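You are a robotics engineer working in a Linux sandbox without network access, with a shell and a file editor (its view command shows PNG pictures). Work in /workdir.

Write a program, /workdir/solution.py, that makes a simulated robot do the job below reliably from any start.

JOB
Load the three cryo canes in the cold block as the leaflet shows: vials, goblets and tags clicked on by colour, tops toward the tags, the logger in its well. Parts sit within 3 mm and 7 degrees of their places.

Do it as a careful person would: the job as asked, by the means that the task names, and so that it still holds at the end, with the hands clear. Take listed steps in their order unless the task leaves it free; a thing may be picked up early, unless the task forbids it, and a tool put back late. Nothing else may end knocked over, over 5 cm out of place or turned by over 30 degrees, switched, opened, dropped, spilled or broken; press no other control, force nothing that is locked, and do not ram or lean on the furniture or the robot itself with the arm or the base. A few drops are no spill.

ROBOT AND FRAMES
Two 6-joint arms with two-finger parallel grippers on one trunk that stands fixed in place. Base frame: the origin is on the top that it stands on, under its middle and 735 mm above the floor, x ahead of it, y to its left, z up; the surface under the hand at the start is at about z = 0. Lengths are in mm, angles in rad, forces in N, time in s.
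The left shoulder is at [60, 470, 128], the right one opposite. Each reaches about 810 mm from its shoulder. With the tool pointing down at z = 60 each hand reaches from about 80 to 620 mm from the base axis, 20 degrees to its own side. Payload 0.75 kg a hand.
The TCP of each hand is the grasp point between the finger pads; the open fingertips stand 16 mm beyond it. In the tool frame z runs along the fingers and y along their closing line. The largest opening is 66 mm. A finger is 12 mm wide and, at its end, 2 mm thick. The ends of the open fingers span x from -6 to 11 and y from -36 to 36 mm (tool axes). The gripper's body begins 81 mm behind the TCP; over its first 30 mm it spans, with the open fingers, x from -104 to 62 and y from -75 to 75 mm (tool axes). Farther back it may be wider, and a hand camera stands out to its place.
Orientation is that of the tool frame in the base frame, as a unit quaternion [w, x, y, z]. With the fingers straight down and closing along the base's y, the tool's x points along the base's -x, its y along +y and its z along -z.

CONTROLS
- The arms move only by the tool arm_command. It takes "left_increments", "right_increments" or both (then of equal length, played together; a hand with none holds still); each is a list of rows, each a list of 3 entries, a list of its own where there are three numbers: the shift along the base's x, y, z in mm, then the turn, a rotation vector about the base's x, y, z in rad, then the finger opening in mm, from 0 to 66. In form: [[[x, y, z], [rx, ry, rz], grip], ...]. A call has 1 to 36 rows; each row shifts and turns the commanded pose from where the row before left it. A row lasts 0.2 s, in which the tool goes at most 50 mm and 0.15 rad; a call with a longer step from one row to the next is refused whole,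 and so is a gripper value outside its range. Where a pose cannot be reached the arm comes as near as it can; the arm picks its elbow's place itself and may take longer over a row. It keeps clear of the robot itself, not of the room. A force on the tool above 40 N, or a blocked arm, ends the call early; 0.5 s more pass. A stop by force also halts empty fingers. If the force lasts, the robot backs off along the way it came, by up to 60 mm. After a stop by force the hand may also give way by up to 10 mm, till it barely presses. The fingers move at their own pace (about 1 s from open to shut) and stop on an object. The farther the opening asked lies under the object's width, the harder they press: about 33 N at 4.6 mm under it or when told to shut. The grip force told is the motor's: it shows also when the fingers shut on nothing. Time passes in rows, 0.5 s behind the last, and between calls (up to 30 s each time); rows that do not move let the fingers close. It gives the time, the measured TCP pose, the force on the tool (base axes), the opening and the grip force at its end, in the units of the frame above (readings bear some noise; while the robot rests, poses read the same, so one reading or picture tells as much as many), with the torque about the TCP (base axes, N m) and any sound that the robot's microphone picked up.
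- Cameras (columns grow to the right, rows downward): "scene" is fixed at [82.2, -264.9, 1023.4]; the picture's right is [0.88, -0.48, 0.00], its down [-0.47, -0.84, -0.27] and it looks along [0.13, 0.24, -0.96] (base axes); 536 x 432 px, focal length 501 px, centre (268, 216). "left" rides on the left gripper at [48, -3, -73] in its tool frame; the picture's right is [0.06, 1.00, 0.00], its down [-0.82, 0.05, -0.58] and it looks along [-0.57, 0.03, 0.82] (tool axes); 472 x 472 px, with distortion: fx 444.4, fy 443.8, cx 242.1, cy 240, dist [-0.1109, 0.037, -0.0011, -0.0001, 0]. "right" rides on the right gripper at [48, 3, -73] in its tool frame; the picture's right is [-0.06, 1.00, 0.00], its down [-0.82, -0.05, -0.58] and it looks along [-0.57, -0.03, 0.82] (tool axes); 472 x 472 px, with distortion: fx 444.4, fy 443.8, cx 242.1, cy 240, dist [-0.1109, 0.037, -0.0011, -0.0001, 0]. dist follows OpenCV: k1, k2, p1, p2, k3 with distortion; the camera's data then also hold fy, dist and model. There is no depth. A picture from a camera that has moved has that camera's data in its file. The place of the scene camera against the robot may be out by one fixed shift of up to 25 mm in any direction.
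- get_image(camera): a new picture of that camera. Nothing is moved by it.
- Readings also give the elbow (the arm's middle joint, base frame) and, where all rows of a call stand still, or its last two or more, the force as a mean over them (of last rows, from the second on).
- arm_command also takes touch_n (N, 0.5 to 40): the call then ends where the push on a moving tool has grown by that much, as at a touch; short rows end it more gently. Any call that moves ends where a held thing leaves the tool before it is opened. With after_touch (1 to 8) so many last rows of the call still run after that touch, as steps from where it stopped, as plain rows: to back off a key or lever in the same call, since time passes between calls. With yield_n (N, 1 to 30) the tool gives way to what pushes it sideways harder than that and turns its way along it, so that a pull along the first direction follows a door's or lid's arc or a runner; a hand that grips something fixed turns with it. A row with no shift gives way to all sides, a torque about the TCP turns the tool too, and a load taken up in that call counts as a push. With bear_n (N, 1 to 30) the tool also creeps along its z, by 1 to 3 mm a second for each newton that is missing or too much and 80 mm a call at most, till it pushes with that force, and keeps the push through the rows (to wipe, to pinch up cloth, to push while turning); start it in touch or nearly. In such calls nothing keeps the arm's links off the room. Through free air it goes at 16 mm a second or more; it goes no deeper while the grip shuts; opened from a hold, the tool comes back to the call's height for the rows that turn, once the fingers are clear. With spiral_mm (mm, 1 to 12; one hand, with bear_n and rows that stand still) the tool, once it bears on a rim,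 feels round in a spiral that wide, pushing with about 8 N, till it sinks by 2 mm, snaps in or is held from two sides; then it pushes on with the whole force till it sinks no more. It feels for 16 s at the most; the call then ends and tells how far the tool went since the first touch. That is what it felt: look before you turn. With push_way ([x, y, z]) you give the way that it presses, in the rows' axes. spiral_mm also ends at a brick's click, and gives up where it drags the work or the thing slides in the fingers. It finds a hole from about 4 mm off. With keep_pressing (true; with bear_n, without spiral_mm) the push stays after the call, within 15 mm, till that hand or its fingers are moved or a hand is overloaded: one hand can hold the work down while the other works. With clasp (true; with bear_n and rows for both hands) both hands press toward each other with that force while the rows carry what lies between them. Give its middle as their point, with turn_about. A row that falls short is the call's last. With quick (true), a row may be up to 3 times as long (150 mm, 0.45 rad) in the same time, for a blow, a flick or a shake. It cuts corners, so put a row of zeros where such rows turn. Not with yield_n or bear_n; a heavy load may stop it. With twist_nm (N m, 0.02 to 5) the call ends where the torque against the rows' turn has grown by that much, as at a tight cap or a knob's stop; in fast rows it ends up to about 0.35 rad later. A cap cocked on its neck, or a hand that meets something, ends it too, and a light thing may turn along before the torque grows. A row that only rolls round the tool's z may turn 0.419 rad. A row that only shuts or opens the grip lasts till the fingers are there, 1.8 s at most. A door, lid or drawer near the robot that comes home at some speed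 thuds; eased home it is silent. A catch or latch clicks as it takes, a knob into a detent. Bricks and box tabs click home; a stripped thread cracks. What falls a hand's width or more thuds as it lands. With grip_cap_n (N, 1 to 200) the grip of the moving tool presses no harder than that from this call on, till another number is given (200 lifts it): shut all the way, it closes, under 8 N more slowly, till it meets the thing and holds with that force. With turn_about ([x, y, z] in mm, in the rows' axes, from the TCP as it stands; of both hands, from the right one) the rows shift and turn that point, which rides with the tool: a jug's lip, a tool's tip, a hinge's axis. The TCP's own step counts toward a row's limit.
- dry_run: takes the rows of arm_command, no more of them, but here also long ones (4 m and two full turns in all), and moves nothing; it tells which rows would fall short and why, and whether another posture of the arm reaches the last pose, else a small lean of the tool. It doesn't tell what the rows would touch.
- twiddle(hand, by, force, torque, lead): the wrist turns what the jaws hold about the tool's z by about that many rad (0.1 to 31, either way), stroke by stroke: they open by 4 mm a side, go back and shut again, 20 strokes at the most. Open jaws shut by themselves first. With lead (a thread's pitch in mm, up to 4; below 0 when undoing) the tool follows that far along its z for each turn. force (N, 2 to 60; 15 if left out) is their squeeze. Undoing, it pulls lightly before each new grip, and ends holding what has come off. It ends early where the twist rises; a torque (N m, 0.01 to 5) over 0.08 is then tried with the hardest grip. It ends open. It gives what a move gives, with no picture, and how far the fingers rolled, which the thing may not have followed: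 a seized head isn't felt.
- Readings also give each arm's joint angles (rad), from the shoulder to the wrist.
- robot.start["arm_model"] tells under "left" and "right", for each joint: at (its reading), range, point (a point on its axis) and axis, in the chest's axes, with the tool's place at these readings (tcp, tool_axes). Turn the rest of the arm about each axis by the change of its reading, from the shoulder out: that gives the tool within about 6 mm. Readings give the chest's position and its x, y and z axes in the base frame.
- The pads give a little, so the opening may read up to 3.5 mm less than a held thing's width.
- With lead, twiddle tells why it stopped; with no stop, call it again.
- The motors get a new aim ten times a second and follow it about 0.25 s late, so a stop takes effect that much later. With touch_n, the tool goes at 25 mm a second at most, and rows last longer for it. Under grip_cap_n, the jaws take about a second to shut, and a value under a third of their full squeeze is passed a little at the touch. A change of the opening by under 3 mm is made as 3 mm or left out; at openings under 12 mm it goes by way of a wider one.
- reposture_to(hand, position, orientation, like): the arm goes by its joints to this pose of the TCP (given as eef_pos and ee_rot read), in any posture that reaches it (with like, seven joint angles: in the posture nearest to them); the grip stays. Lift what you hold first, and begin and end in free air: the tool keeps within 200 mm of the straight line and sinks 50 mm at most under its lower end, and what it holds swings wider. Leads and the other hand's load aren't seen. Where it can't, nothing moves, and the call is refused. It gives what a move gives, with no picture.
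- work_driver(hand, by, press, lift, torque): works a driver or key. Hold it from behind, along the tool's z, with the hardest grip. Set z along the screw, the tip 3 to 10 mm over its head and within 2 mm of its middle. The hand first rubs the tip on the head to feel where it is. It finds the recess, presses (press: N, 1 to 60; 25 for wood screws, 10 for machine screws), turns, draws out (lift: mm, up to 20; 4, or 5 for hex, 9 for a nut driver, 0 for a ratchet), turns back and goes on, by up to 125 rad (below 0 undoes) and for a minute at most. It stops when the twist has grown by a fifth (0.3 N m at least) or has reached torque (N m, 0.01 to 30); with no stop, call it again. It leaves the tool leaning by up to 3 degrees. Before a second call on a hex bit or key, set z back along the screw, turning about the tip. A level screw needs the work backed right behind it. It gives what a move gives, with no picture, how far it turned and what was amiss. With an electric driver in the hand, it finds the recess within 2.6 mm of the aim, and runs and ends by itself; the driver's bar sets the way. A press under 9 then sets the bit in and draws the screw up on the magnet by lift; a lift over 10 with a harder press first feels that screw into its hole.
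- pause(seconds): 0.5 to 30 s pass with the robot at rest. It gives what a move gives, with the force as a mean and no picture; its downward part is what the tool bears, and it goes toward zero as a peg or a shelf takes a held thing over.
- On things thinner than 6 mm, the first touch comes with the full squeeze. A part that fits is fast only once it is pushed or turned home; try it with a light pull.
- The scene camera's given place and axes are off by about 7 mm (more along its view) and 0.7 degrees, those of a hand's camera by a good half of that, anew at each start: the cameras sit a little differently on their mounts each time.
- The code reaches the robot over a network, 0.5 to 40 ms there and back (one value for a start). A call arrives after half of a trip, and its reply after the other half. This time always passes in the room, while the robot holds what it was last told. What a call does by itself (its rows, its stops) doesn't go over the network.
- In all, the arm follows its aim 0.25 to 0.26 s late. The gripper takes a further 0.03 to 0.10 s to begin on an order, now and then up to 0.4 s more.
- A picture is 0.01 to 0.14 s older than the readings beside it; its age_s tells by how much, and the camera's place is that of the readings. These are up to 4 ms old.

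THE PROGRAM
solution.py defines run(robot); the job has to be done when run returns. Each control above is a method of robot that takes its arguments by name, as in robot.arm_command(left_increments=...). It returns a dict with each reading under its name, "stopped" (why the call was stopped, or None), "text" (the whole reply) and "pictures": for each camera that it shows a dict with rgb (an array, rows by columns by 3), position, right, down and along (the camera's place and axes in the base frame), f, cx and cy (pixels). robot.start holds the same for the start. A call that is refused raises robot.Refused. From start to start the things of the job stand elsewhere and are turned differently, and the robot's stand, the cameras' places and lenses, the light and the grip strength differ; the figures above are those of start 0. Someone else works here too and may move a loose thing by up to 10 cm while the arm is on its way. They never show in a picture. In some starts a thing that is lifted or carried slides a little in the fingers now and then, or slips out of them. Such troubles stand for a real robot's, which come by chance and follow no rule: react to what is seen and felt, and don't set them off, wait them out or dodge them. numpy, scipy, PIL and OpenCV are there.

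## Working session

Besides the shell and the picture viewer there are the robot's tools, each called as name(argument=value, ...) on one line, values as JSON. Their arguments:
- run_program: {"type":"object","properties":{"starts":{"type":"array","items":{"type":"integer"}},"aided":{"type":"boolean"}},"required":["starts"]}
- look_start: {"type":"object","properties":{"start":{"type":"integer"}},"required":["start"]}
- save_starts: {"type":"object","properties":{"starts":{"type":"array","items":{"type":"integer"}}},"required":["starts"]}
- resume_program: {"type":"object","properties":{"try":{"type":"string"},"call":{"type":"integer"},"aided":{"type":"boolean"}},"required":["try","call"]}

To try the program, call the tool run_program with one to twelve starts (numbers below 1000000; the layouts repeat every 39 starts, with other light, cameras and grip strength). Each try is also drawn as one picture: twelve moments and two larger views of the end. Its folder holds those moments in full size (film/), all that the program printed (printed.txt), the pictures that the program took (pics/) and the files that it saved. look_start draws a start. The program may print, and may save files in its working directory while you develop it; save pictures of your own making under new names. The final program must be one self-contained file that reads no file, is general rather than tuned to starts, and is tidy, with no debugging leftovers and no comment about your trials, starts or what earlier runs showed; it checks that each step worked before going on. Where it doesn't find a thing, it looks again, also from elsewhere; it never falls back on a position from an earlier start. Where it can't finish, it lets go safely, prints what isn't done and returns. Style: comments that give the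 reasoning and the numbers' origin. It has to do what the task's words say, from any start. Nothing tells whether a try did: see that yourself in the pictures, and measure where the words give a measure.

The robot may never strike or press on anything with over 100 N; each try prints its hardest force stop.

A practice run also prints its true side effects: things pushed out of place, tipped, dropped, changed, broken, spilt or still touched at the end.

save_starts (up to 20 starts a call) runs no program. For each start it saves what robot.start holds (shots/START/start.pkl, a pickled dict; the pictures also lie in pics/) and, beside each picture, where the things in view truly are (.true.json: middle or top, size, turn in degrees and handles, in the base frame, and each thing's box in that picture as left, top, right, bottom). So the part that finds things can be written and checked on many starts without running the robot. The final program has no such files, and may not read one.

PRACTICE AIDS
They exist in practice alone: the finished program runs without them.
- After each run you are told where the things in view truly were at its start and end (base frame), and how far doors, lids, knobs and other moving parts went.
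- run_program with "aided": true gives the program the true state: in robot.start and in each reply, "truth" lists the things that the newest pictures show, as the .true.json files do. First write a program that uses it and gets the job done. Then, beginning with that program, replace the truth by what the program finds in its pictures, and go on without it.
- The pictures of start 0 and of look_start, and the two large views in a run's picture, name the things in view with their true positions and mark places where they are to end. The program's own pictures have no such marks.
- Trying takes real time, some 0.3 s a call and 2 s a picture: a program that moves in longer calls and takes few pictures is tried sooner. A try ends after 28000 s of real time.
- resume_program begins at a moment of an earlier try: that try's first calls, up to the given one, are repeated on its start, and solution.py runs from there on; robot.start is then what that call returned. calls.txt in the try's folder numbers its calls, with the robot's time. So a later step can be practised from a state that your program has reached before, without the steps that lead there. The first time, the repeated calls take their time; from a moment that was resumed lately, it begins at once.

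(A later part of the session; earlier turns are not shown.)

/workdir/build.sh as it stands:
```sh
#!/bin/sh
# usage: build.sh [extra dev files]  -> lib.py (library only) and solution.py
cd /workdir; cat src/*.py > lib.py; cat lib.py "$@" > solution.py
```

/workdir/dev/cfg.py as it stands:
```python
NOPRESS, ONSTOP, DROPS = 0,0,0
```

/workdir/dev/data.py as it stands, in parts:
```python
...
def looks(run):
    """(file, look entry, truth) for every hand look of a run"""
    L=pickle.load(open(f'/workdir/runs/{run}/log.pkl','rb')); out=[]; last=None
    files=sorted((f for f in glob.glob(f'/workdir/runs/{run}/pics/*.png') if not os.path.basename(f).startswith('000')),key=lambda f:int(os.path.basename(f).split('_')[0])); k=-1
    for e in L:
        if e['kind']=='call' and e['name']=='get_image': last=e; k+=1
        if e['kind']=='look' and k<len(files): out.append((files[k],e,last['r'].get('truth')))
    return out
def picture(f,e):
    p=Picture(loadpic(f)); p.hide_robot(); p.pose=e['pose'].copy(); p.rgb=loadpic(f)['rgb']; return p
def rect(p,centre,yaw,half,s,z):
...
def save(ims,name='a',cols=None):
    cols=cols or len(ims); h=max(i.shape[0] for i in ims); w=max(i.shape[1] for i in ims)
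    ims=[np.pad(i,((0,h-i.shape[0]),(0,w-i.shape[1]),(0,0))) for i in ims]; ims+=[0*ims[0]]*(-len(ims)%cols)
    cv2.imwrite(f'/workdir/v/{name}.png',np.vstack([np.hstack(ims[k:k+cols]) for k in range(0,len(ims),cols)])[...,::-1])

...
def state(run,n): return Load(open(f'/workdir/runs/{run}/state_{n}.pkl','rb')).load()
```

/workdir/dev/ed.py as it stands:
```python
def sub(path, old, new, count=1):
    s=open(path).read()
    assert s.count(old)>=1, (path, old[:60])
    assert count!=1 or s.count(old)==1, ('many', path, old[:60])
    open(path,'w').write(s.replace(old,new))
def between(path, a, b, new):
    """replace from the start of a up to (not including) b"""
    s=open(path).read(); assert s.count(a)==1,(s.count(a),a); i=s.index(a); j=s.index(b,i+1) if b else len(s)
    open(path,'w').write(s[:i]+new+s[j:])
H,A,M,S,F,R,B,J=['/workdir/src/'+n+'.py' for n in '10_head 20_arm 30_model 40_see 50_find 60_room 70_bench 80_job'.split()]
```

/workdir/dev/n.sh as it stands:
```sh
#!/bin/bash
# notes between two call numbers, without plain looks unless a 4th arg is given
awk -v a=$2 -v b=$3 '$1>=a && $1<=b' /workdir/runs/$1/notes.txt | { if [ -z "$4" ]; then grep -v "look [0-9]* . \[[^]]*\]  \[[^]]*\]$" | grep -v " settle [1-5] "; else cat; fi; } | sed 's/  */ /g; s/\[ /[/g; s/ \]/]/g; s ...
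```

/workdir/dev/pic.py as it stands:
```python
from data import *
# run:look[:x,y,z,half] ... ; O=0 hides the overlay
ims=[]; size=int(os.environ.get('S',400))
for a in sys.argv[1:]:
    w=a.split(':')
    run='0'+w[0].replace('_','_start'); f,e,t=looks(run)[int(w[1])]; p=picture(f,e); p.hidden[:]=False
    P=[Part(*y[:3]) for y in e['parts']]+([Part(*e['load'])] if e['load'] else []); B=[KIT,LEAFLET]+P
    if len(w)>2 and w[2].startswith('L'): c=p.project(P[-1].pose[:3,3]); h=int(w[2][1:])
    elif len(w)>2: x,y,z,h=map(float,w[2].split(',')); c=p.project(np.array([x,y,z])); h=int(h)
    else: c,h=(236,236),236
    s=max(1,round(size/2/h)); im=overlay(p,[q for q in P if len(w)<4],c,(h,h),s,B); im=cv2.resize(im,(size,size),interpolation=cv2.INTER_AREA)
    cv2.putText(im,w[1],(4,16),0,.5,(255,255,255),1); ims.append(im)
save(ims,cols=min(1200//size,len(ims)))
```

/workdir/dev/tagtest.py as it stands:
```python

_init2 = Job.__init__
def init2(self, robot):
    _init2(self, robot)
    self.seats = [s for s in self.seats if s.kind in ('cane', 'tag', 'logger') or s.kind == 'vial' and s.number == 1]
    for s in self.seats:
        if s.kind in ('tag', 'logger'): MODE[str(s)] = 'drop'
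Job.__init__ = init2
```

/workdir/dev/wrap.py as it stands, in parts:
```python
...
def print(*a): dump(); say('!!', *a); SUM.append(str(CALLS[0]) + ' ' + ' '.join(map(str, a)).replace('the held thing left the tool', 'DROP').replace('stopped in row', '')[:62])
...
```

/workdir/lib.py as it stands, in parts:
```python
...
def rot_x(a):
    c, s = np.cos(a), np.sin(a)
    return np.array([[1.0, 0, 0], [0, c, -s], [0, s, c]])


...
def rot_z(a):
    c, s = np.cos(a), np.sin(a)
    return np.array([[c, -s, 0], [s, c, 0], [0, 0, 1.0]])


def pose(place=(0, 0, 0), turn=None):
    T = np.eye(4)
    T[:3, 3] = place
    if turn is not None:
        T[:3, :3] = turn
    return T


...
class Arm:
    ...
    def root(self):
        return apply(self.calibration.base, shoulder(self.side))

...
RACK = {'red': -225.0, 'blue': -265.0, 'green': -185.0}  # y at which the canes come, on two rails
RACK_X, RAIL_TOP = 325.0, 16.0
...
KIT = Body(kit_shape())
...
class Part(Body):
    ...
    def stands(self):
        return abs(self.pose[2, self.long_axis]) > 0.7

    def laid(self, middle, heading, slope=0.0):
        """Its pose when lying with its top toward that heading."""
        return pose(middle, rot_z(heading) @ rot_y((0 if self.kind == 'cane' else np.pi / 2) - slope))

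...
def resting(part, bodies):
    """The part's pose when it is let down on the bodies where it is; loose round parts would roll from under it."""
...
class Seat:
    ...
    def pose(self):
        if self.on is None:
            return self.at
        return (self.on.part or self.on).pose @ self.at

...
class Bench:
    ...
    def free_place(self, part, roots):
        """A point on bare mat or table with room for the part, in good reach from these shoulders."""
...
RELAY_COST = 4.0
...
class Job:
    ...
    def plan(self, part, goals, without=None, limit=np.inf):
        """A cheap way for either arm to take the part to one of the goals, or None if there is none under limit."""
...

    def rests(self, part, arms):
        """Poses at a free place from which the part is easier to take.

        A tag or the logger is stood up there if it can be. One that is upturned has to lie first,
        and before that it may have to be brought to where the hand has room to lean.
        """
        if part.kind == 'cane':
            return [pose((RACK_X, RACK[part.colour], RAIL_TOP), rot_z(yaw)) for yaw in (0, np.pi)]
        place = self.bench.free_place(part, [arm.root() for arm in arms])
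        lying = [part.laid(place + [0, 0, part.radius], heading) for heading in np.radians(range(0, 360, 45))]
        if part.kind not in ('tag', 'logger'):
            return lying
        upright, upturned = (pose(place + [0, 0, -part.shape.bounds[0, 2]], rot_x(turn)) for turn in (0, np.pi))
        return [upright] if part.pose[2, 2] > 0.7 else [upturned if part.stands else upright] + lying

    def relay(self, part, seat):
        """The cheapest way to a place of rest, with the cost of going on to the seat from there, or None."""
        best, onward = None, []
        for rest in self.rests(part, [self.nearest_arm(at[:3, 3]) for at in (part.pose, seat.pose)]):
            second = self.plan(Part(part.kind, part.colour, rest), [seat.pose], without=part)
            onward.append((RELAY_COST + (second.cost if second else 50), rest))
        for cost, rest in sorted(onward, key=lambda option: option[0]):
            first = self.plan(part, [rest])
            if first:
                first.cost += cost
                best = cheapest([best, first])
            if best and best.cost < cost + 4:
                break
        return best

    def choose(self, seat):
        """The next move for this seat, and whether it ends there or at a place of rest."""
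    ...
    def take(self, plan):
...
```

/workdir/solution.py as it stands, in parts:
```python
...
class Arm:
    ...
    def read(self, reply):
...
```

run_program(starts=[109,110,111,112,113,114,115,116], aided=true)

```text
start 109: the program ran to its end; ended at 929 s after 667 calls; force stops 0; side effects: none; picture: runs/024_start109/film.png
truly, at the start (base frame, mm): red cane middle [325.0, -225.0, 22.0], turned 180.0 degrees; blue cane middle [325.0, -265.0, 22.0], turned 180.0 degrees; green cane middle [325.0, -185.0, 22.0], turned 180.0 degrees; temperature logger middle [430.0, -10.0, 31.0], turned -156.0 degrees; red vial middle [230.0, 235.0, 14.0], turned -90.0 degrees; red vial middle [272.0, 315.0, 14.0], turned 90.0 degrees; red vial middle [314.0, 235.0, 14.0], turned -90.0 degrees; red vial middle [376.0, 364.0, 14.0], turned -163.0 degrees; red vial middle [398.0, 315.0, 14.0], turned -90.0 degrees; blue vial middle [229.0, 376.0, 14.0], turned -105.0 degrees; blue vial middle [272.0, 235.0, 14.0], turned -90.0 degrees; blue vial middle [302.0, 373.0, 14.0], turned 78.0 degrees; blue vial middle [356.0, 235.0, 14.0], turned 90.0 degrees; blue vial middle [523.0, 298.0, 6.0], turned -87.0 degrees; straw goblet middle [257.0, -315.0, 14.0], turned 180.0 degrees; straw goblet middle [397.0, -315.0, 14.0], turned 180.0 degrees
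truly, at the end (base frame, mm): red cane middle [205.0, 20.0, 36.0], turned -90.0 degrees; blue cane middle [241.0, 19.0, 36.0], turned -90.0 degrees; green cane middle [277.0, 20.0, 36.0], turned -90.0 degrees; temperature logger middle [308.0, -105.0, 53.0], turned -23.0 degrees; red vial middle [205.0, 118.0, 38.0], turned -90.0 degrees; red vial middle [272.0, 315.0, 14.0], turned 90.0 degrees; red vial middle [314.0, 235.0, 14.0], turned -90.0 degrees; red vial middle [376.0, 365.0, 14.0], turned -163.0 degrees; red vial middle [398.0, 315.0, 14.0], turned -90.0 degrees; blue vial middle [228.0, 376.0, 14.0], turned -105.0 degrees; blue vial middle [241.0, 117.0, 38.0], turned -90.0 degrees; blue vial middle [301.0, 373.0, 14.0], turned 78.0 degrees; blue vial middle [356.0, 235.0, 14.0], turned 90.0 degrees; blue vial middle [523.0, 298.0, 6.0], turned -87.0 degrees; straw goblet middle [257.0, -315.0, 14.0], turned 180.0 degrees; straw goblet middle [397.0, -315.0, 14.0], turned 180.0 degrees
real 1322 cpu 148 calls 667 ['181 red tag: DROP injected', '194 red tag tamped True', '211 blue tag: DROP injected', '256 green tag: DROP injected', '260 green tag: it is not in its place', '511 logger: DROP injected', '541 logger: it is no longer where it was', '604 logger: it is not in its place', '608 logger: it is not in its place', '667 Not done: the green tag is not in its place.']

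start 110: the program ran to its end; ended at 1120 s after 765 calls; force stops 0; side effects: none; picture: runs/024_start110/film.png
truly, at the start (base frame, mm): red cane middle [325.0, -225.0, 22.0], turned 180.0 degrees; blue cane middle [325.0, -265.0, 22.0], turned 180.0 degrees; green cane middle [325.0, -185.0, 22.0], turned 180.0 degrees; temperature logger middle [433.0, -149.0, 31.0], turned -146.0 degrees; red vial middle [177.0, 215.0, 14.0], turned -51.0 degrees; red vial middle [272.0, 315.0, 14.0], turned 90.0 degrees; red vial middle [314.0, 235.0, 14.0], turned -90.0 degrees; red vial middle [356.0, 315.0, 14.0], turned -90.0 degrees; red vial middle [443.0, 353.0, 14.0], turned -32.0 degrees; blue vial middle [205.0, 305.0, 14.0], turned 82.0 degrees; blue vial middle [272.0, 235.0, 14.0], turned -90.0 degrees; blue vial middle [314.0, 315.0, 14.0], turned -90.0 degrees; blue vial middle [356.0, 235.0, 14.0], turned 90.0 degrees; blue vial middle [398.0, 235.0, 14.0], turned -90.0 degrees; straw goblet middle [257.0, -315.0, 14.0], turned -180.0 degrees; straw goblet middle [417.0, -340.0, 14.0], turned -12.0 degrees
truly, at the end (base frame, mm): red cane middle [205.0, 20.0, 36.0], turned -90.0 degrees; blue cane middle [241.0, 20.0, 36.0], turned -90.0 degrees; green cane middle [277.0, 20.0, 36.0], turned -90.0 degrees; temperature logger middle [308.0, -106.0, 53.0], turned 37.0 degrees; red vial middle [205.0, 118.0, 38.0], turned -90.0 degrees; red vial middle [272.0, 315.0, 14.0], turned 90.0 degrees; red vial middle [314.0, 235.0, 14.0], turned -90.0 degrees; red vial middle [356.0, 315.0, 14.0], turned -90.0 degrees; red vial middle [443.0, 353.0, 14.0], turned -33.0 degrees; blue vial middle [205.0, 305.0, 14.0], turned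 82.0 degrees; blue vial middle [241.0, 118.0, 38.0], turned -90.0 degrees; blue vial middle [314.0, 315.0, 14.0], turned -90.0 degrees; blue vial middle [356.0, 235.0, 14.0], turned 90.0 degrees; blue vial middle [398.0, 235.0, 14.0], turned -90.0 degrees; straw goblet middle [257.0, -315.0, 14.0], turned 180.0 degrees; straw goblet middle [417.0, -340.0, 14.0], turned -12.0 degrees
real 1556 cpu 221 calls 765 ['177 red tag: DROP injected', '181 red tag: it is not in its place', '194 red tag: it lies otherwise than it seemed', '425 blue tag: DROP injected', '677 green tag: DROP injected', '725 logger: DROP injected', '765 Not done: the red tag is not in its place.', '765 Not done: the blue tag is not in its place.']

start 111: the program ran to its end; ended at 778 s after 566 calls; force stops 0; side effects: none; picture: runs/024_start111/film.png
truly, at the start (base frame, mm): red cane middle [325.0, -325.0, 22.0], turned 180.0 degrees; blue cane middle [325.0, -365.0, 22.0], turned 180.0 degrees; green cane middle [325.0, -285.0, 22.0], turned 180.0 degrees; temperature logger middle [373.0, -229.0, 31.0], turned 61.0 degrees; red vial middle [230.0, 135.0, 14.0], turned -90.0 degrees; red vial middle [281.0, 266.0, 14.0], turned 168.0 degrees; red vial middle [314.0, 135.0, 14.0], turned -90.0 degrees; red vial middle [348.0, 298.0, 14.0], turned -140.0 degrees; red vial middle [514.0, 250.0, 6.0], turned 115.0 degrees; blue vial middle [232.0, 296.0, 14.0], turned -101.0 degrees; blue vial middle [272.0, 135.0, 14.0], turned -90.0 degrees; blue vial middle [314.0, 215.0, 14.0], turned -90.0 degrees; blue vial middle [383.0, 190.0, 14.0], turned -51.0 degrees; blue vial middle [436.0, 117.0, 14.0], turned -50.0 degrees; straw goblet middle [282.0, -463.0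, 14.0], turned 87.0 degrees; straw goblet middle [419.0, -414.0, 14.0], turned 177.0 degrees
truly, at the end (base frame, mm): red cane middle [205.0, -79.0, 36.0], turned -90.0 degrees; blue cane middle [241.0, -79.0, 36.0], turned -90.0 degrees; green cane middle [278.0, -81.0, 36.0], turned -90.0 degrees; temperature logger middle [308.0, -205.0, 53.0], turned -141.0 degrees; red vial middle [205.0, 19.0, 38.0], turned -90.0 degrees; red vial middle [281.0, 266.0, 14.0], turned 168.0 degrees; red vial middle [314.0, 135.0, 14.0], turned -90.0 degrees; red vial middle [348.0, 298.0, 14.0], turned -140.0 degrees; red vial middle [514.0, 250.0, 6.0], turned 115.0 degrees; blue vial middle [232.0, 296.0, 14.0], turned -101.0 degrees; blue vial middle [241.0, 19.0, 38.0], turned -90.0 degrees; blue vial middle [314.0, 215.0, 14.0], turned -90.0 degrees; blue vial middle [383.0, 190.0, 14.0], turned -51.0 degrees; blue vial middle [436.0, 117.0, 14.0], turned -50.0 degrees; straw goblet middle [282.0, -463.0, 14.0], turned 87.0 degrees; straw goblet middle [419.0, -414.0, 14.0], turned 177.0 degrees
real 1153 cpu 128 calls 566 ['192 red tag: DROP injected', '205 red tag tamped True', '219 blue tag: DROP injected', '476 green tag: DROP injected', '524 logger: DROP injected', '566 Not done: the blue tag is not in its place.']

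start 112: the program ran to its end; ended at 783 s after 584 calls; force stops 0; side effects: none; picture: runs/024_start112/film.png
truly, at the start (base frame, mm): red cane middle [325.0, -225.0, 22.0], turned 180.0 degrees; blue cane middle [325.0, -265.0, 22.0], turned 180.0 degrees; green cane middle [325.0, -185.0, 22.0], turned 180.0 degrees; temperature logger middle [406.0, -130.0, 31.0], turned 114.0 degrees; red vial middle [202.0, 220.0, 14.0], turned -153.0 degrees; red vial middle [272.0, 315.0, 14.0], turned 90.0 degrees; red vial middle [314.0, 235.0, 14.0], turned -90.0 degrees; red vial middle [356.0, 315.0, 14.0], turned -90.0 degrees; red vial middle [457.0, 309.0, 14.0], turned 86.0 degrees; blue vial middle [230.0, 315.0, 14.0], turned -90.0 degrees; blue vial middle [272.0, 235.0, 14.0], turned -90.0 degrees; blue vial middle [314.0, 315.0, 14.0], turned -90.0 degrees; blue vial middle [356.0, 235.0, 14.0], turned 90.0 degrees; blue vial middle [425.0, 186.0, 14.0], turned -180.0 degrees; straw goblet middle [291.0, -375.0, 13.0], turned 101.0 degrees; straw goblet middle [397.0, -315.0, 14.0], turned 180.0 degrees
truly, at the end (base frame, mm): red cane middle [206.0, 20.0, 36.0], turned -90.0 degrees; blue cane middle [241.0, 20.0, 36.0], turned -90.0 degrees; green cane middle [277.0, 20.0, 36.0], turned -90.0 degrees; temperature logger middle [307.0, -105.0, 53.0], turned 154.0 degrees; red vial middle [206.0, 118.0, 38.0], turned -90.0 degrees; red vial middle [272.0, 315.0, 14.0], turned 90.0 degrees; red vial middle [314.0, 235.0, 14.0], turned -90.0 degrees; red vial middle [356.0, 315.0, 14.0], turned -90.0 degrees; red vial middle [457.0, 309.0, 14.0], turned 86.0 degrees; blue vial middle [230.0, 315.0, 14.0], turned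 -90.0 degrees; blue vial middle [241.0, 118.0, 38.0], turned -90.0 degrees; blue vial middle [314.0, 315.0, 14.0], turned -90.0 degrees; blue vial middle [356.0, 235.0, 14.0], turned 90.0 degrees; blue vial middle [425.0, 186.0, 14.0], turned -180.0 degrees; straw goblet middle [291.0, -375.0, 13.0], turned 101.0 degrees; straw goblet middle [397.0, -315.0, 14.0], turned 180.0 degrees
real 1146 cpu 114 calls 584 ['177 red tag: DROP injected', '224 red tag tamped True', '226 blue tag: it is no longer where it was', '250 blue tag: DROP injected', '488 green tag: DROP injected', '545 logger: DROP injected', '584 Not done: the blue tag is not in its place.']

start 113: the program ran to its end; ended at 854 s after 600 calls; force stops 0; side effects: none; picture: runs/024_start113/film.png
truly, at the start (base frame, mm): red cane middle [325.0, -225.0, 22.0], turned 180.0 degrees; blue cane middle [325.0, -265.0, 22.0], turned 180.0 degrees; green cane middle [325.0, -185.0, 22.0], turned 180.0 degrees; temperature logger middle [352.0, -111.0, 31.0], turned -56.0 degrees; red vial middle [180.0, 275.0, 14.0], turned 63.0 degrees; red vial middle [255.0, 390.0, 14.0], turned -114.0 degrees; red vial middle [314.0, 235.0, 14.0], turned -90.0 degrees; red vial middle [356.0, 315.0, 14.0], turned -90.0 degrees; red vial middle [425.0, 333.0, 14.0], turned 45.0 degrees; blue vial middle [208.0, 391.0, 14.0], turned 111.0 degrees; blue vial middle [272.0, 235.0, 14.0], turned -90.0 degrees; blue vial middle [309.0, 386.0, 14.0], turned 123.0 degrees; blue vial middle [356.0, 235.0, 14.0], turned 90.0 degrees; blue vial middle [398.0, 235.0, 14.0], turned -90.0 degrees; straw goblet middle [280.0, -405.0, 11.0], turned -119.0 degrees; straw goblet middle [397.0, -315.0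, 14.0], turned 180.0 degrees
truly, at the end (base frame, mm): red cane middle [205.0, 20.0, 36.0], turned -90.0 degrees; blue cane middle [241.0, 19.0, 36.0], turned -90.0 degrees; green cane middle [277.0, 19.0, 36.0], turned -90.0 degrees; temperature logger middle [307.0, -106.0, 53.0], turned -10.0 degrees; red vial middle [205.0, 118.0, 38.0], turned -90.0 degrees; red vial middle [255.0, 389.0, 14.0], turned -114.0 degrees; red vial middle [314.0, 235.0, 14.0], turned -90.0 degrees; red vial middle [356.0, 315.0, 14.0], turned -90.0 degrees; red vial middle [425.0, 333.0, 14.0], turned 45.0 degrees; blue vial middle [208.0, 391.0, 14.0], turned 111.0 degrees; blue vial middle [241.0, 117.0, 38.0], turned -90.0 degrees; blue vial middle [309.0, 386.0, 14.0], turned 123.0 degrees; blue vial middle [356.0, 235.0, 14.0], turned 90.0 degrees; blue vial middle [398.0, 235.0, 14.0], turned -90.0 degrees; straw goblet middle [282.0, -406.0, 11.0], turned -119.0 degrees; straw goblet middle [397.0, -315.0, 14.0], turned 180.0 degrees
real 1235 cpu 136 calls 600 ['182 red tag: DROP injected', '253 blue tag: DROP injected', '299 green tag: DROP injected', '303 green tag: it is not in its place', '554 logger: DROP injected', '558 logger: it is not in its place', '600 Not done: the green tag is not in its place.']

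start 114: the program ran to its end; ended at 1137 s after 780 calls; force stops 0; side effects: none; picture: runs/024_start114/film.png
truly, at the start (base frame, mm): red cane middle [325.0, -225.0, 22.0], turned 180.0 degrees; blue cane middle [325.0, -265.0, 22.0], turned 180.0 degrees; green cane middle [325.0, -185.0, 22.0], turned 180.0 degrees; temperature logger middle [396.0, -50.0, 31.0], turned -57.0 degrees; red vial middle [230.0, 235.0, 14.0], turned -90.0 degrees; red vial middle [272.0, 315.0, 14.0], turned 90.0 degrees; red vial middle [314.0, 235.0, 14.0], turned -90.0 degrees; red vial middle [356.0, 315.0, 14.0], turned -90.0 degrees; red vial middle [517.0, 305.0, 6.0], turned -141.0 degrees; blue vial middle [220.0, 360.0, 14.0], turned 159.0 degrees; blue vial middle [272.0, 235.0, 14.0], turned -90.0 degrees; blue vial middle [295.0, 368.0, 14.0], turned -163.0 degrees; blue vial middle [356.0, 235.0, 14.0], turned 90.0 degrees; blue vial middle [447.0, 250.0, 14.0], turned 151.0 degrees; straw goblet middle [173.0, -339.0, 14.0], turned 159.0 degrees; straw goblet middle [416.0, -315.0, 14.0], turned 0.0 degrees
truly, at the end (base frame, mm): red cane middle [205.0, 21.0, 36.0], turned -90.0 degrees; blue cane middle [242.0, 21.0, 36.0], turned -90.0 degrees; green cane middle [276.0, 19.0, 36.0], turned -90.0 degrees; temperature logger middle [307.0, -105.0, 53.0], turned 79.0 degrees; red vial middle [205.0, 119.0, 38.0], turned -90.0 degrees; red vial middle [272.0, 315.0, 14.0], turned 90.0 degrees; red vial middle [314.0, 235.0, 14.0], turned -90.0 degrees; red vial middle [356.0, 315.0, 14.0], turned -90.0 degrees; red vial middle [517.0, 305.0, 6.0], turned -141.0 degrees; blue vial middle [220.0, 360.0, 14.0], turned 159.0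 degrees; blue vial middle [242.0, 119.0, 38.0], turned -90.0 degrees; blue vial middle [295.0, 368.0, 14.0], turned -163.0 degrees; blue vial middle [356.0, 235.0, 14.0], turned 90.0 degrees; blue vial middle [447.0, 250.0, 14.0], turned 151.0 degrees; straw goblet middle [173.0, -339.0, 14.0], turned 159.0 degrees; straw goblet middle [416.0, -315.0, 14.0], turned 0.0 degrees
real 1574 cpu 191 calls 780 ['187 red tag: DROP injected', '246 blue tag: it is no longer where it was', '252 blue tag: it is no longer where it was', '268 blue tag: DROP injected', '276 blue tag: it lies otherwise than it seemed', '362 green tag: DROP injected', '366 green tag: it is not in its place', '630 logger: DROP injected', '634 logger: it is not in its place', '701 logger: it is no longer where it was', '732 logger: it is no longer where it was', '780 Not done: the green tag is not in its place.']

start 115: the program ran to its end; ended at 635 s after 469 calls; force stops 0; side effects: none; picture: runs/024_start115/film.png
truly, at the start (base frame, mm): red cane middle [325.0, -225.0, 22.0], turned 180.0 degrees; blue cane middle [325.0, -265.0, 22.0], turned 180.0 degrees; green cane middle [325.0, -185.0, 22.0], turned 180.0 degrees; temperature logger middle [369.0, -128.0, 31.0], turned -93.0 degrees; red vial middle [186.0, 277.0, 14.0], turned -102.0 degrees; red vial middle [245.0, 347.0, 14.0], turned -67.0 degrees; red vial middle [314.0, 235.0, 14.0], turned -90.0 degrees; red vial middle [352.0, 396.0, 14.0], turned 137.0 degrees; red vial middle [456.0, 334.0, 14.0], turned -14.0 degrees; blue vial middle [272.0, 235.0, 14.0], turned -90.0 degrees; blue vial middle [291.0, 329.0, 14.0], turned -101.0 degrees; blue vial middle [356.0, 235.0, 14.0], turned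 90.0 degrees; blue vial middle [398.0, 235.0, 14.0], turned -90.0 degrees; straw goblet middle [257.0, -315.0, 14.0], turned 180.0 degrees; straw goblet middle [388.0, -357.0, 14.0], turned 25.0 degrees; red tag middle [365.0, 115.0, 15.0], turned -90.0 degrees
truly, at the end (base frame, mm): red cane middle [205.0, 20.0, 36.0], turned -90.0 degrees; blue cane middle [241.0, 19.0, 36.0], turned -90.0 degrees; green cane middle [277.0, 19.0, 36.0], turned -90.0 degrees; temperature logger middle [307.0, -105.0, 53.0], turned 116.0 degrees; red vial middle [186.0, 277.0, 14.0], turned -102.0 degrees; red vial middle [245.0, 347.0, 14.0], turned -67.0 degrees; red vial middle [204.0, 118.0, 38.0], turned -90.0 degrees; red vial middle [352.0, 396.0, 14.0], turned 137.0 degrees; red vial middle [456.0, 334.0, 14.0], turned -14.0 degrees; blue vial middle [188.0, 362.0, 14.0], turned 55.0 degrees; blue vial middle [241.0, 117.0, 38.0], turned -90.0 degrees; blue vial middle [291.0, 329.0, 14.0], turned -101.0 degrees; blue vial middle [356.0, 235.0, 14.0], turned 90.0 degrees; blue vial middle [398.0, 235.0, 14.0], turned -90.0 degrees; straw goblet middle [257.0, -315.0, 14.0], turned 180.0 degrees; straw goblet middle [388.0, -357.0, 14.0], turned 25.0 degrees
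real 955 cpu 76 calls 469 ['177 red tag: DROP injected', '253 blue tag: DROP injected', '321 blue tag: it did not go into its place', '377 green tag: DROP injected', '423 logger: DROP injected']

start 116: the program ran to its end; ended at 1259 s after 795 calls; force stops 0; side effects: none; picture: runs/024_start116/film.png
truly, at the start (base frame, mm): red cane middle [325.0, -225.0, 22.0], turned 180.0 degrees; blue cane middle [325.0, -265.0, 22.0], turned 180.0 degrees; green cane middle [325.0, -185.0, 22.0], turned 180.0 degrees; temperature logger middle [372.0, -3.0, 31.0], turned -83.0 degrees; red vial middle [188.0, 217.0, 14.0], turned 91.0 degrees; red vial middle [284.0, 415.0, 6.0], turned 5.0 degrees; red vial middle [314.0, 235.0, 14.0], turned -90.0 degrees; red vial middle [374.0, 376.0, 14.0], turned -144.0 degrees; red vial middle [460.0, 304.0, 14.0], turned 36.0 degrees; blue vial middle [200.0, 366.0, 14.0], turned 43.0 degrees; blue vial middle [272.0, 235.0, 14.0], turned -90.0 degrees; blue vial middle [314.0, 315.0, 14.0], turned -90.0 degrees; blue vial middle [356.0, 235.0, 14.0], turned 90.0 degrees; blue vial middle [461.0, 224.0, 14.0], turned 67.0 degrees; straw goblet middle [397.0, -315.0, 14.0], turned 180.0 degrees; red tag middle [347.0, 93.0, 15.0], turned 161.0 degrees
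truly, at the end (base frame, mm): red cane middle [205.0, 19.0, 36.0], turned -90.0 degrees; blue cane middle [241.0, 20.0, 36.0], turned -90.0 degrees; green cane middle [276.0, 21.0, 36.0], turned -90.0 degrees; temperature logger middle [308.0, -105.0, 53.0], turned 149.0 degrees; red vial middle [205.0, 117.0, 38.0], turned -90.0 degrees; red vial middle [284.0, 415.0, 6.0], turned 5.0 degrees; red vial middle [314.0, 235.0, 14.0], turned -90.0 degrees; red vial middle [374.0, 376.0, 14.0], turned -144.0 degrees; red vial middle [460.0, 304.0, 14.0], turned 35.0 degrees; blue vial middle [200.0, 366.0, 14.0], turned 43.0 degrees; blue vial middle [241.0, 118.0, 38.0], turned -90.0 degrees; blue vial middle [314.0, 315.0, 14.0], turned -90.0 degrees; blue vial middle [356.0, 235.0, 14.0], turned 90.0 degrees; blue vial middle [461.0, 224.0, 14.0], turned 67.0 degrees; straw goblet middle [257.0, -314.0, 14.0], turned 180.0 degrees; straw goblet middle [397.0, -315.0, 14.0], turned 180.0 degrees
real 1588 cpu 161 calls 795 ['171 red tag: DROP injected', '223 blue tag: DROP injected', '227 blue tag: it is not in its place', '473 green tag: DROP injected', '524 logger: DROP injected', '795 Not done: the blue tag is not in its place.']
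```

```bash
cd /workdir; for r in 109 110 111 112 113 114 116; do echo "-- $r"; grep -E "!!|dropping at|[+-](red|blue|green) tag" runs/024_start$r/notes.txt | sed 's/  */ /g; s/\[ /[/g; s/ \]/]/g; s/[+-][a-z]* \(vial\|goblet\|cane\)\[[^]]*\]//g' | awk '$1>170' | cut -c1-130 | head -16; done
```

```text
-- 109
179 dropping at [204.8 155.7 72.3]
181 !! red tag: DROP injected
194 !! red tag tamped True
209 dropping at [302. 160.8 71.8]
211 !! blue tag: DROP injected
215 look 44 l [261. 194. 197.] [0.4 0.2 0.3] +blue tag[313. 166. 38.]
254 dropping at [285.9 154.5 72.5]
256 !! green tag: DROP injected
260 !! green tag: it is not in its place
264 look 54 l [242. 195. 198.] [-0.3 -0.3 0.] +green tag[312. 148. 37.]
509 dropping at [324.9 -86.5 87.8]
511 !! logger: DROP injected
541 !! logger: it is no longer where it was
604 !! logger: it is not in its place
608 !! logger: it is not in its place
667 !! Not done: the green tag is not in its place.
-- 110
175 dropping at [206.7 154.5 70.4]
177 !! red tag: DROP injected
181 !! red tag: it is not in its place
186 look 41 l [172. 200. 198.] [-0.3 0.1 0.1] +red tag[223. 142. 38.]
194 !! red tag: it lies otherwise than it seemed
423 dropping at [327.1 165.1 71.5]
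425 !! blue tag: DROP injected
429 look 87 l [285. 191. 199.] [1.6 0.5 0.3] +blue tag[352. 166. 15.]
675 dropping at [308.7 126.6 70.8]
677 !! green tag: DROP injected
681 look 134 l [252. 124. 200.] [0.5 0.3 0.5] +green tag[305. 124. 37.]
723 dropping at [370.1 -120.2 88.]
725 !! logger: DROP injected
765 !! Not done: the red tag is not in its place.
765 !! Not done: the blue tag is not in its place.
-- 111
190 dropping at [205.3 156.9 69.4]
192 !! red tag: DROP injected
205 !! red tag tamped True
217 dropping at [268.7 157. 70.7]
219 !! blue tag: DROP injected
223 look 44 l [216. 170. 193.] [0.3 0.3 0.1] +blue tag[251. 163. 39.]
474 dropping at [373.3 133.9 72.]
476 !! green tag: DROP injected
480 look 91 l [409. 171. 197.] [-0.3 -0.3 -0.] +green tag[373. 134. 15.]
522 dropping at [325.6 -109. 87.]
524 !! logger: DROP injected
566 !! Not done: the blue tag is not in its place.
-- 112
175 dropping at [219.1 145.1 70.8]
177 !! red tag: DROP injected
181 look 39 l [186. 175. 197.] [-0.8 0.5 -0.2] +red tag[225. 153. 39.]
224 !! red tag tamped True
226 look 50 l [408. 126. 65.] [0.2 -0.1 0.5] -blue tag[421. 115. 15.]
226 !! blue tag: it is no longer where it was
230 look 51 l [374. 163. 198.] [-0.1 -0.1 -0.4] +blue tag[348. 91. 15.]
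248 dropping at [325.8 98.9 71.9]
250 !! blue tag: DROP injected
254 look 57 l [271. 97. 199.] [0.4 0.6 0.7] +blue tag[352. 99. 15.]
486 dropping at [456.3 87.7 70.9]
488 !! green tag: DROP injected
493 look 100 l [487. 36. 203.] [-0.7 0.3 -0.6] +green tag[455. 89. 15.]
543 dropping at [368.5 -116.1 89.1]
545 !! logger: DROP injected
584 !! Not done: the blue tag is not in its place.
-- 113
180 dropping at [254.1 119. 71.8]
182 !! red tag: DROP injected
186 look 39 l [227. 159. 182.] [-0.1 0.2 -0.9] +red tag[259. 104. 38.]
251 dropping at [314.7 145.7 71.7]
253 !! blue tag: DROP injected
257 look 53 l [282. 174. 182.] [0.4 0.5 0.6] +blue tag[314. 147. 37.]
297 dropping at [282. 156.2 72.9]
299 !! green tag: DROP injected
303 !! green tag: it is not in its place
307 look 63 l [244. 197. 183.] [0.1 0.2 0.] +green tag[312. 160. 37.]
552 dropping at [306.9 -105.4 87.5]
554 !! logger: DROP injected
558 !! logger: it is not in its place
600 !! Not done: the green tag is not in its place.
-- 114
185 dropping at [216.9 145.2 71.6]
187 !! red tag: DROP injected
191 look 40 l [193. 172. 189.] [-0.7 0.1 -0.4] +red tag[235. 166. 40.]
246 look 52 l [390. 203. 29.] [-0.3 0.2 0.2] +blue tag[381. 148. 15.] -blue tag[391. 204. 15.]
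246 !! blue tag: it is no longer where it was
252 look 53 l [370. 153. 64.] [0.2 -0.2 -0.4] +blue tag[378. 130. 15.] -blue tag[380. 143. 15.]
252 !! blue tag: it is no longer where it was
266 dropping at [263.5 142.2 71.2]
268 !! blue tag: DROP injected
272 look 56 l [228. 170. 190.] [-0.2 0.1 0.2] +blue tag[257. 156. 39.]
276 !! blue tag: it lies otherwise than it seemed
360 dropping at [280.3 152.9 71.4]
362 !! green tag: DROP injected
366 !! green tag: it is not in its place
370 look 78 l [247. 188. 188.] [-0.3 0.1 -0.1] +green tag[317. 123. 37.]
628 dropping at [308.9 -105.2 86.3]
-- 116
171 !! red tag: DROP injected
175 look 39 l [248. 158. 200.] [0.4 0.1 -0.3] +red tag[279. 60. 39.]
221 dropping at [248.9 154.8 70.1]
223 !! blue tag: DROP injected
227 !! blue tag: it is not in its place
231 look 51 l [208. 198. 201.] [-0.7 -0. -0.2] +blue tag[269. 149. 39.]
471 dropping at [304.2 154.1 71.3]
473 !! green tag: DROP injected
477 look 98 l [263. 193. 199.] [-0.1 0.1 0.3] +green tag[304. 154. 37.]
522 dropping at [324.1 -79.1 87.3]
524 !! logger: DROP injected
795 !! Not done: the blue tag is not in its place.
```

```bash
cd /workdir; export OMP_NUM_THREADS=1; ls runs/024_start109/film | head -20; cd dev; python - <<'E'
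from data import *
ims=[]
for n in (109,110,111,112,113,114,116):
    r=f'024_start{n}'; LK=looks(r); f,e,t=[x for x in LK if x[1]['pose'][2,3]>200 and x[1]['name']=='left'][-1]; p=picture(f,e)
    im=rect(p,(250,125),0,(90,80),1.6,40); cv2.putText(im,r[4:],(4,245),0,.5,(0,0,0),2); ims.append(im)
save(ims,cols=4)
E
```

```text
00_0s.png
01_40s.png
02_78s.png
03_104s.png
04_155s.png
05_222s.png
06_310s.png
07_428s.png
08_597s.png
09_700s.png
10_829s.png
11_929s.png
```

View /workdir/v/a.png

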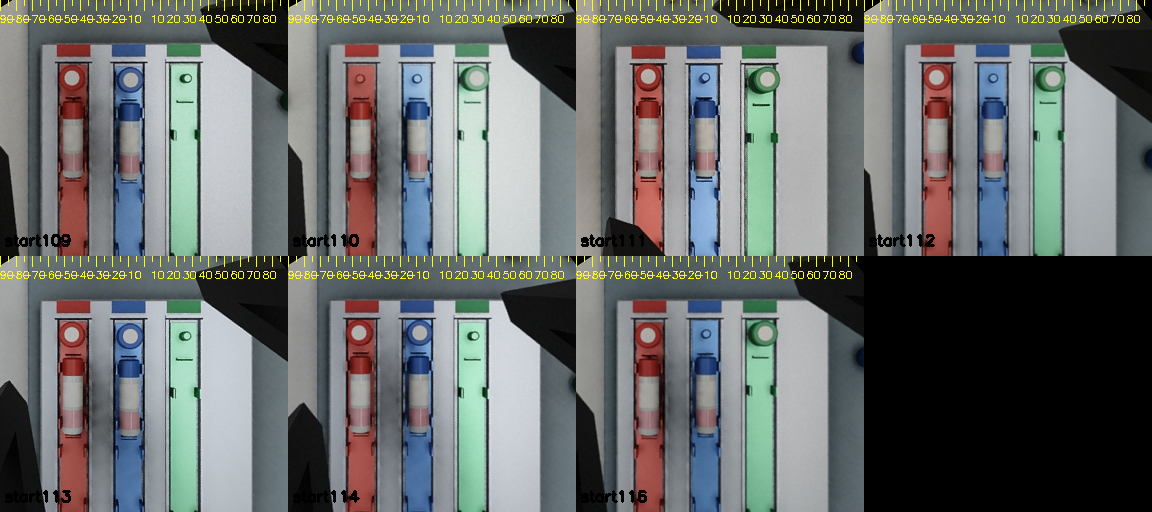

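```bash
cd /workdir; for r in 109 112; do grep -E "==.*tag" runs/024_start$r/notes.txt | sed 's/  */ /g; s/\[ /[/g; s/ \]/]/g' | cut -c1-150 | tail -12 | head -5; done; W=150 dev/n.sh 024_start114 236 253 all;  W=150 dev/n.sh 024_start115 253 325 | head -30
```

```text
242 == green tag [277. 156.] left from [410. 164. 15.] cost 0.0 direct [0. 0. -2.8] 29 lean [0, 0] t 326 0.0
264 == green tag [277. 156.] left from [312. 148. 37.] cost 54.0 RELAY [360. 140. 15.] [-0. 0. 2.8] 29 lean [0, 0] t 352 5.3
285 == green tag [277. 156.] left from [361. 140. 15.] cost 54.0 RELAY [360. 140. 15.] [-0. 0. 2.8] 29 lean [0, 0] t 385 3.6
306 == green tag [277. 156.] left from [360. 141. 15.] cost 54.0 RELAY [360. 140. 15.] [-0. 0. 2.8] 29 lean [1, 0] t 414 3.4
327 == green tag [277. 156.] left from [360. 140. 15.] cost 54.0 RELAY [360. 140. 15.] [-0. 0. 2.8] 29 lean [0, 0] t 444 3.7
254 == blue tag [240. 156.] left from [352. 99. 15.] cost 54.0 RELAY [360. 100. 15.] [-0. 0. 2.8] 29 lean [0, 0] t 352 3.0
275 == blue tag [240. 156.] left from [361. 99. 15.] cost 54.0 RELAY [360. 100. 15.] [-0. 0. 2.8] 29 lean [1, 0] t 383 2.1
298 == blue tag [240. 156.] left from [360. 100. 15.] cost 54.0 RELAY [360. 100. 15.] [-0. 0. 2.8] 29 lean [0, 0] t 411 2.2
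323 == blue tag [240. 156.] left from [360. 99. 15.] cost 54.0 RELAY [360. 100. 15.] [-0. 0. 2.8] 29 lean [1, 0] t 442 2.2
344 == blue tag [240. 156.] left from [360. 100. 15.] cost 54.0 RELAY [360. 100. 15.] [-0. 0. 2.8] 29 lean [1, 0] t 470 2.0
239 look 50 l [209. 157. 76.] [0. 0.2 0.1]
239 sighting red tag [-0.1 0. -0.1 0.2 0.1 -0.]
239 sighting red cane [-0.1 1.2 -0.3 -0.1 0.2 0.1]
239 == blue tag [241. 156.] left from [391. 203. 15.] cost 0.1 direct [0. 0. -2.8] 29 lean [0, 0] t 340 0.1
242 look 51 l [390. 213. 64.] [0.4 -0.6 0.1]
246 look 52 l [390. 203. 29.] [-0.3 0.2 0.2] +blue tag[381. 148. 15.] -blue tag[391. 204. 15.]
246 !! blue tag: it is no longer where it was
250 == blue tag [241. 156.] left from [381. 148. 15.] cost 0.0 direct [0. 0. -2.8] 29 lean [0, 0] t 361 0.0
252 look 53 l [370. 153. 64.] [0.2 -0.2 -0.4] +blue tag[378. 130. 15.] -blue tag[380. 143. 15.]
252 !! blue tag: it is no longer where it was
253 !! blue tag: DROP injected
257 look 54 l [229. 177. 189.] [-0.4 0.1 0.1] +blue tag[257. 155. 39.]
257 == blue tag [241. 156.] left from [257. 155. 39.] cost 17.1 direct [-0.8 0. -0.8] 22 lean [31, 45] t 369 4.6
273 look 58 l [241. 157. 69.] [0.1 0. 0.1] hold 0.74 [-4.5 -0.1 -2.2] [29.1 -0. -60.9] 
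275 look 59 l [240. 160. 51.] [0.1 -0.5 0.1] hold 0.77 [-4.5 -0.1 -2.1] [28.9 -0. -61.1] 
278 look 60 l [241. 161. 50.] [-0.3 0. -0.1] hold 0.72 [-4.5 -0.1 -2.1] [28.7 -0. -61.3] 
279 press 8.0 calls 0 F [0.2 -3.1 20.5] moved [0. 0. 0.] at [241.9 155.7 46.2]
280 look 61 l [242. 161. 46.] [-0. 0.1 -0.2] hold 0.74 [-4.4 -0.1 -2.1] [28.6 0. -61.4] 
283 look 62 l [240. 163. 51.] [0.2 0.2 -0.2] hold 0.79 [-4.4 -0.1 -2.1] [28.3 0. -61.7] 
289 settle 6 0.5 [-0.4 -0.4 -0.2]
290 look 63 l [241. 161. 51.] [0.1 -0.2 0.2] hold 0.74 [-4.4 -0.1 -2.1] [28.2 0. -61.8] 
291 press 8.0 calls 0 F [1.1 -4.2 19.1] moved [0. 0. 0.] at [241.1 155.1 46.]
292 look 64 l [241. 160. 46.] [-0.1 0. -0.1] hold 0.77 [-4.4 -0.1 -2.2] [28.1 0. -61.9] 
295 look 65 l [240. 161. 50.] [-0.1 0.2 -0.1] hold 0.72 [-4.4 -0.1 -2.1] [28. 0. -62.] 
297 look 66 l [241. 162. 52.] [0. 0.1 0.1] hold 0.72 [-4.3 -0.1 -2.1] [27.8 0.1 -62.2] 
298 press 8.0 calls 0 F [1.5 -4.9 18.9] moved [0. 0. 0.] at [240.7 156. 45.8]
299 look 67 l [241. 161. 46.] [0.3 -0.1 0.] hold 0.74 [-4.3 -0.1 -2.2] [27.8 0. -62.2] 
302 look 68 l [240. 161. 51.] [-0.2 0.2 -0.4] hold 0.74 [-4.3 -0.1 -2.2] [27.7 0. -62.3] 
304 look 69 l [240. 162. 50.] [0.1 -0.4 0.4] hold 0.77 [-4.3 -0.1 -2.1] [27.6 0. -62.4] 
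305 press 8.0 calls 0 F [0.8 -4. 19.7] moved [0. 0. 0.] at [240.9 156.3 46.1]
306 look 70 l [241. 161. 46.] [-0.3 0.2 -0.1] hold 0.74 [-4.3 -0.1 -2.2] [27.5 0. -62.5] 
309 look 71 l [240. 162. 52.] [0.2 -0. -0.2] hold 0.72 [-4.2 -0.1 -2.3] [27.5 0. -62.5] 
312 look 72 l [242. 162. 52.] [0. 0. 0.4] hold 0.74 [-4.2 -0.1 -2.3] [27.5 0. -62.5] 
313 press 8.0 calls 0 F [0.2 -2.2 19.2] moved [0. 0. 0.] at [241.9 157.7 45.8]
314 look 73 l [242. 162. 46.] [0. 0. -0.1] hold 0.77 [-3.7 -0.1 -2.6] [27.4 0. -62.6] 
317 look 74 l [240. 162. 50.] [-0. 0.1 -0.5] hold 0.82 [-3.5 -0.1 -2.7] [27.5 0. -62.5] 
318 look 75 l [241. 161. 51.] [0.2 -0.5 0.3] hold 0.84 [-3.4 -0.1 -2.8] [27.5 -0. -62.5] 
319 press 8.0 calls 0 F [-1.3 -2.3 21.3] moved [0. 0. 0.] at [239.3 155.3 46.1]
320 look 76 l [239. 160. 45.] [-0.3 0.3 -0.] hold 0.89 [-3.2 -0.2 -3.] [27.2 -0.1 -62.8] 
321 !! blue tag: it did not go into its place
```

```bash
cd /workdir/dev; export OMP_NUM_THREADS=1 OPENBLAS_NUM_THREADS=1; python - <<'E'
from data import *
import time
j=state('024_start112',250)
for a in j.arms: a.allows=lambda p: True; a.load=None
seat=[s for s in j.seats if s.kind=='tag' and s.colour=='blue'][0]
part=Part('tag','blue',pose((360,100,15.1),rot_x(np.pi))); j.bench.parts.append(part)
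for rest in j.rests(part,[j.arms[0]]):
    a=j.plan(part,[rest]); b=j.plan(Part('tag','blue',rest),[seat.pose],without=part); print(rest[:3,2],rest[:3,3],a and a.cost,b and b.cost)
E
W=150 ./n.sh 024_start115 321 377 | grep -E "==|!!|hold" | head; S=240 python pic.py 24_115:55:257,155,39,50 24_115:56:257,155,39,50 24_115:57:257,155,39,60 24_115:58:L50 24_115:60:L50:x
```

```text
[ 0. -0. -1.] [360. 100.  15.] 0.004428975253821565 None
[1. 0. 0.] [360.   100.    15.89] None None
[0.71 0.71 0.  ] [360.   100.    15.89] None None
[0. 1. 0.] [360.   100.    15.89] None 19.358781482862987
[-0.71  0.71  0.  ] [360.   100.    15.89] None None
[-1.  0.  0.] [360.   100.    15.89] None None
[-0.71 -0.71  0.  ] [360.   100.    15.89] None None
[-0. -1.  0.] [360.   100.    15.89] None None
[ 0.71 -0.71  0.  ] [360.   100.    15.89] None None
321 !! blue tag: it did not go into its place
326 look 77 l [144. 157. 69.] [0.9 0.3 -0.7] hold 1.0 [-3. -0.2 -3.3] [26.7 -0.1 -63.3] 
334 == blue tag [242. 156.] left from [141. 159. 7.] cost 0.0 direct [0. 0. -2.8] 29 lean [0, 0] t 461 0.0
348 look 81 l [240. 154. 68.] [-0.6 1. 0.7] hold 0.69 [0.2 -0. -3.4] [0.4 -0.1 -89.6] 
350 look 82 l [242. 154. 49.] [0.5 -0.2 -0.1] hold 0.62 [0.2 -0.1 -3.1] [-0.3 -0.1 -89.7] 
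354 look 83 l [241. 155. 46.] [-0.4 0. -0.4] hold 0.67 [0.1 -0. -3.] [-0.3 -0.2 -89.6] 
363 == green tag [277. 156.] left from [428. 194. 15.] cost 0.0 direct [0. 0. -2.8] 29 lean [0, 0] t 496 0.0
377 !! green tag: DROP injected
```

View /workdir/v/a.png

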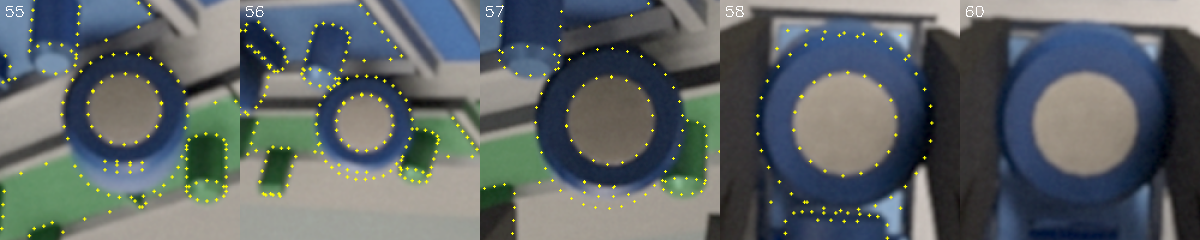

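```bash
cd /workdir; export OMP_NUM_THREADS=1 OPENBLAS_NUM_THREADS=1; PYTHONPATH=dev python - <<'E'
from ed import *
between(J,"    def rests(self","    def relay(",'''    def rests(self, part, arms):
        """Poses at a free place in which to let go of the part, so that it is easier to take."""
        if part.kind == 'cane':
            return [pose((RACK_X, RACK[part.colour], RAIL_TOP), rot_z(yaw)) for yaw in (0, np.pi)]
        place, half = self.bench.free_place(part, [arm.root() for arm in arms]), part.shape.bounds[1, 2]

        def lying(slope):
            middle = place + [0, 0, part.radius * np.cos(slope) + half * abs(np.sin(slope))]
            return [part.laid(middle, heading, slope) for heading in np.radians(range(0, 360, 45))]

        if part.kind not in ('tag', 'logger'):
            return lying(0)
        if part.pose[2, 2] < -0.7:
            # The gripper's body allows no quarter turn on the mat, so an upturned part topples the rest of
            # the way. From a narrow place it first has to be brought out as it stands.
            return lying(np.radians(-22.5)) + [pose(place + [0, 0, half], rot_x(np.pi))]
        return [pose(place + [0, 0, half])] + ([] if part.stands else lying(0))

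''')
sub(J,"""            second = self.plan(Part(part.kind, part.colour, rest), [seat.pose], without=part)
            onward.append((RELAY_COST + (second.cost if second else 50), rest))
""","""            there = Part(part.kind, part.colour, rest)
            there.pose = resting(there, [KIT])
            second = self.plan(there, [seat.pose], without=part)
            # Without a way on, it is still worth something to get a part the right way up.
            onward.append((RELAY_COST + (second.cost if second else 50 - 30 * min(0, there.pose[2, 2])), rest))
""")
E
./build.sh dev/wrap.py; cd dev; python - <<'E'
from data import *
import time
for run,n in (('024_start112',250),('024_start111',219),('024_start113',299)):
  j=state(run,n)
  for a in j.arms: a.allows=lambda p: True; a.load=None
  for kind,col,xy in (('tag','blue',(360,100)),('tag','red',(130,200)),('tag','green',(400,-150)),('tag','green',(450,380)),('logger','yellow',(380,-60))):
    seat=[s for s in j.seats if s.kind==kind and s.colour==col][0]
    keep=list(j.bench.parts); j.bench.parts=[p for p in keep if (p.kind,p.colour)!=(kind,col)]
    part=Part(kind,col,pose((*xy,15.1),rot_x(np.pi))); part.pose=resting(part,[KIT]); j.bench.parts.append(part)
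    j.search=lambda seat:[part]; out=[]; t=time.time()
    for k in range(5):
        try: p,d=j.choose(seat)
        except Trouble as e: out.append(str(e)); break
        out.append((p.arm.name[0],round(p.cost),p.end[:2,3].round().tolist(),p.end[:3,2].round(1).tolist()))
        if d: break
        part.pose=p.end; part.pose=resting(part,[KIT])
    print(run[-3:],kind,xy,out,round(time.time()-t)); j.bench.parts=keep
E
```

```text
112 tag (360, 100) [('r', 33, [360.0, 100.0], [0.0, 0.9, -0.4]), ('l', 19, [240.0, 156.0], [0.0, 0.0, 1.0])] 4
112 tag (130, 200) [('r', 34, [140.0, 160.0], [0.0, 0.9, -0.4]), ('l', 20, [206.0, 157.0], [0.0, 0.0, 1.0])] 7
112 tag (400, -150) [('r', 33, [380.0, 0.0], [0.0, 0.9, -0.4]), ('l', 19, [277.0, 156.0], [-0.0, 0.0, 1.0])] 4
112 tag (450, 380) [('l', 32, [440.0, 360.0], [0.0, 0.9, -0.4]), ('l', 19, [277.0, 156.0], [-0.0, 0.0, 1.0])] 7
112 logger (380, -60) [('r', 30, [380.0, -120.0], [0.0, 0.9, -0.4]), ('l', 16, [308.0, -105.0], [0.0, 0.0, 1.0])] 8
111 tag (360, 100) [('r', 33, [360.0, 180.0], [0.7, 0.7, -0.4]), ('l', 20, [241.0, 157.0], [-0.0, 0.0, 1.0])] 5
111 tag (130, 200) [('l', 33, [360.0, 180.0], [0.7, 0.7, -0.4]), ('l', 20, [205.0, 157.0], [-0.0, 0.0, 1.0])] 5
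111 tag (400, -150) [('r', 33, [360.0, 80.0], [0.0, 0.9, -0.4]), ('l', 19, [278.0, 156.0], [0.0, 0.0, 1.0])] 5
111 tag (450, 380) [('l', 33, [440.0, 360.0], [0.0, 0.9, -0.4]), ('l', 19, [278.0, 156.0], [0.0, 0.0, 1.0])] 6
111 logger (380, -60) [('r', 30, [380.0, -60.0], [-0.0, -0.9, -0.4]), ('r', 16, [308.0, -105.0], [0.0, 0.0, 1.0])] 7
113 tag (360, 100) [('r', 33, [360.0, 100.0], [0.0, 0.9, -0.4]), ('l', 19, [241.0, 155.0], [-0.0, 0.0, 1.0])] 5
113 tag (130, 200) [('r', 35, [120.0, 160.0], [0.0, 0.9, -0.4]), ('l', 21, [205.0, 156.0], [-0.0, 0.0, 1.0])] 8
113 tag (400, -150) [('r', 33, [360.0, 0.0], [0.7, 0.7, -0.4]), ('l', 20, [276.0, 156.0], [-0.0, 0.0, 1.0])] 4
113 tag (450, 380) [('l', 32, [400.0, 360.0], [-0.7, 0.7, -0.4]), ('l', 19, [276.0, 156.0], [-0.0, 0.0, 1.0])] 6
113 logger (380, -60) [('r', 30, [380.0, -120.0], [0.0, 0.9, -0.4]), ('l', 16, [308.0, -105.0], [0.0, 0.0, 1.0])] 8
```

```bash
cd /workdir; ./build.sh dev/wrap.py dev/cfg.py dev/inject.py dev/tagtest.py; python -c "import ast;ast.parse(open('solution.py').read())"; cp -r src src_bak25
```

```text
(no output)
```

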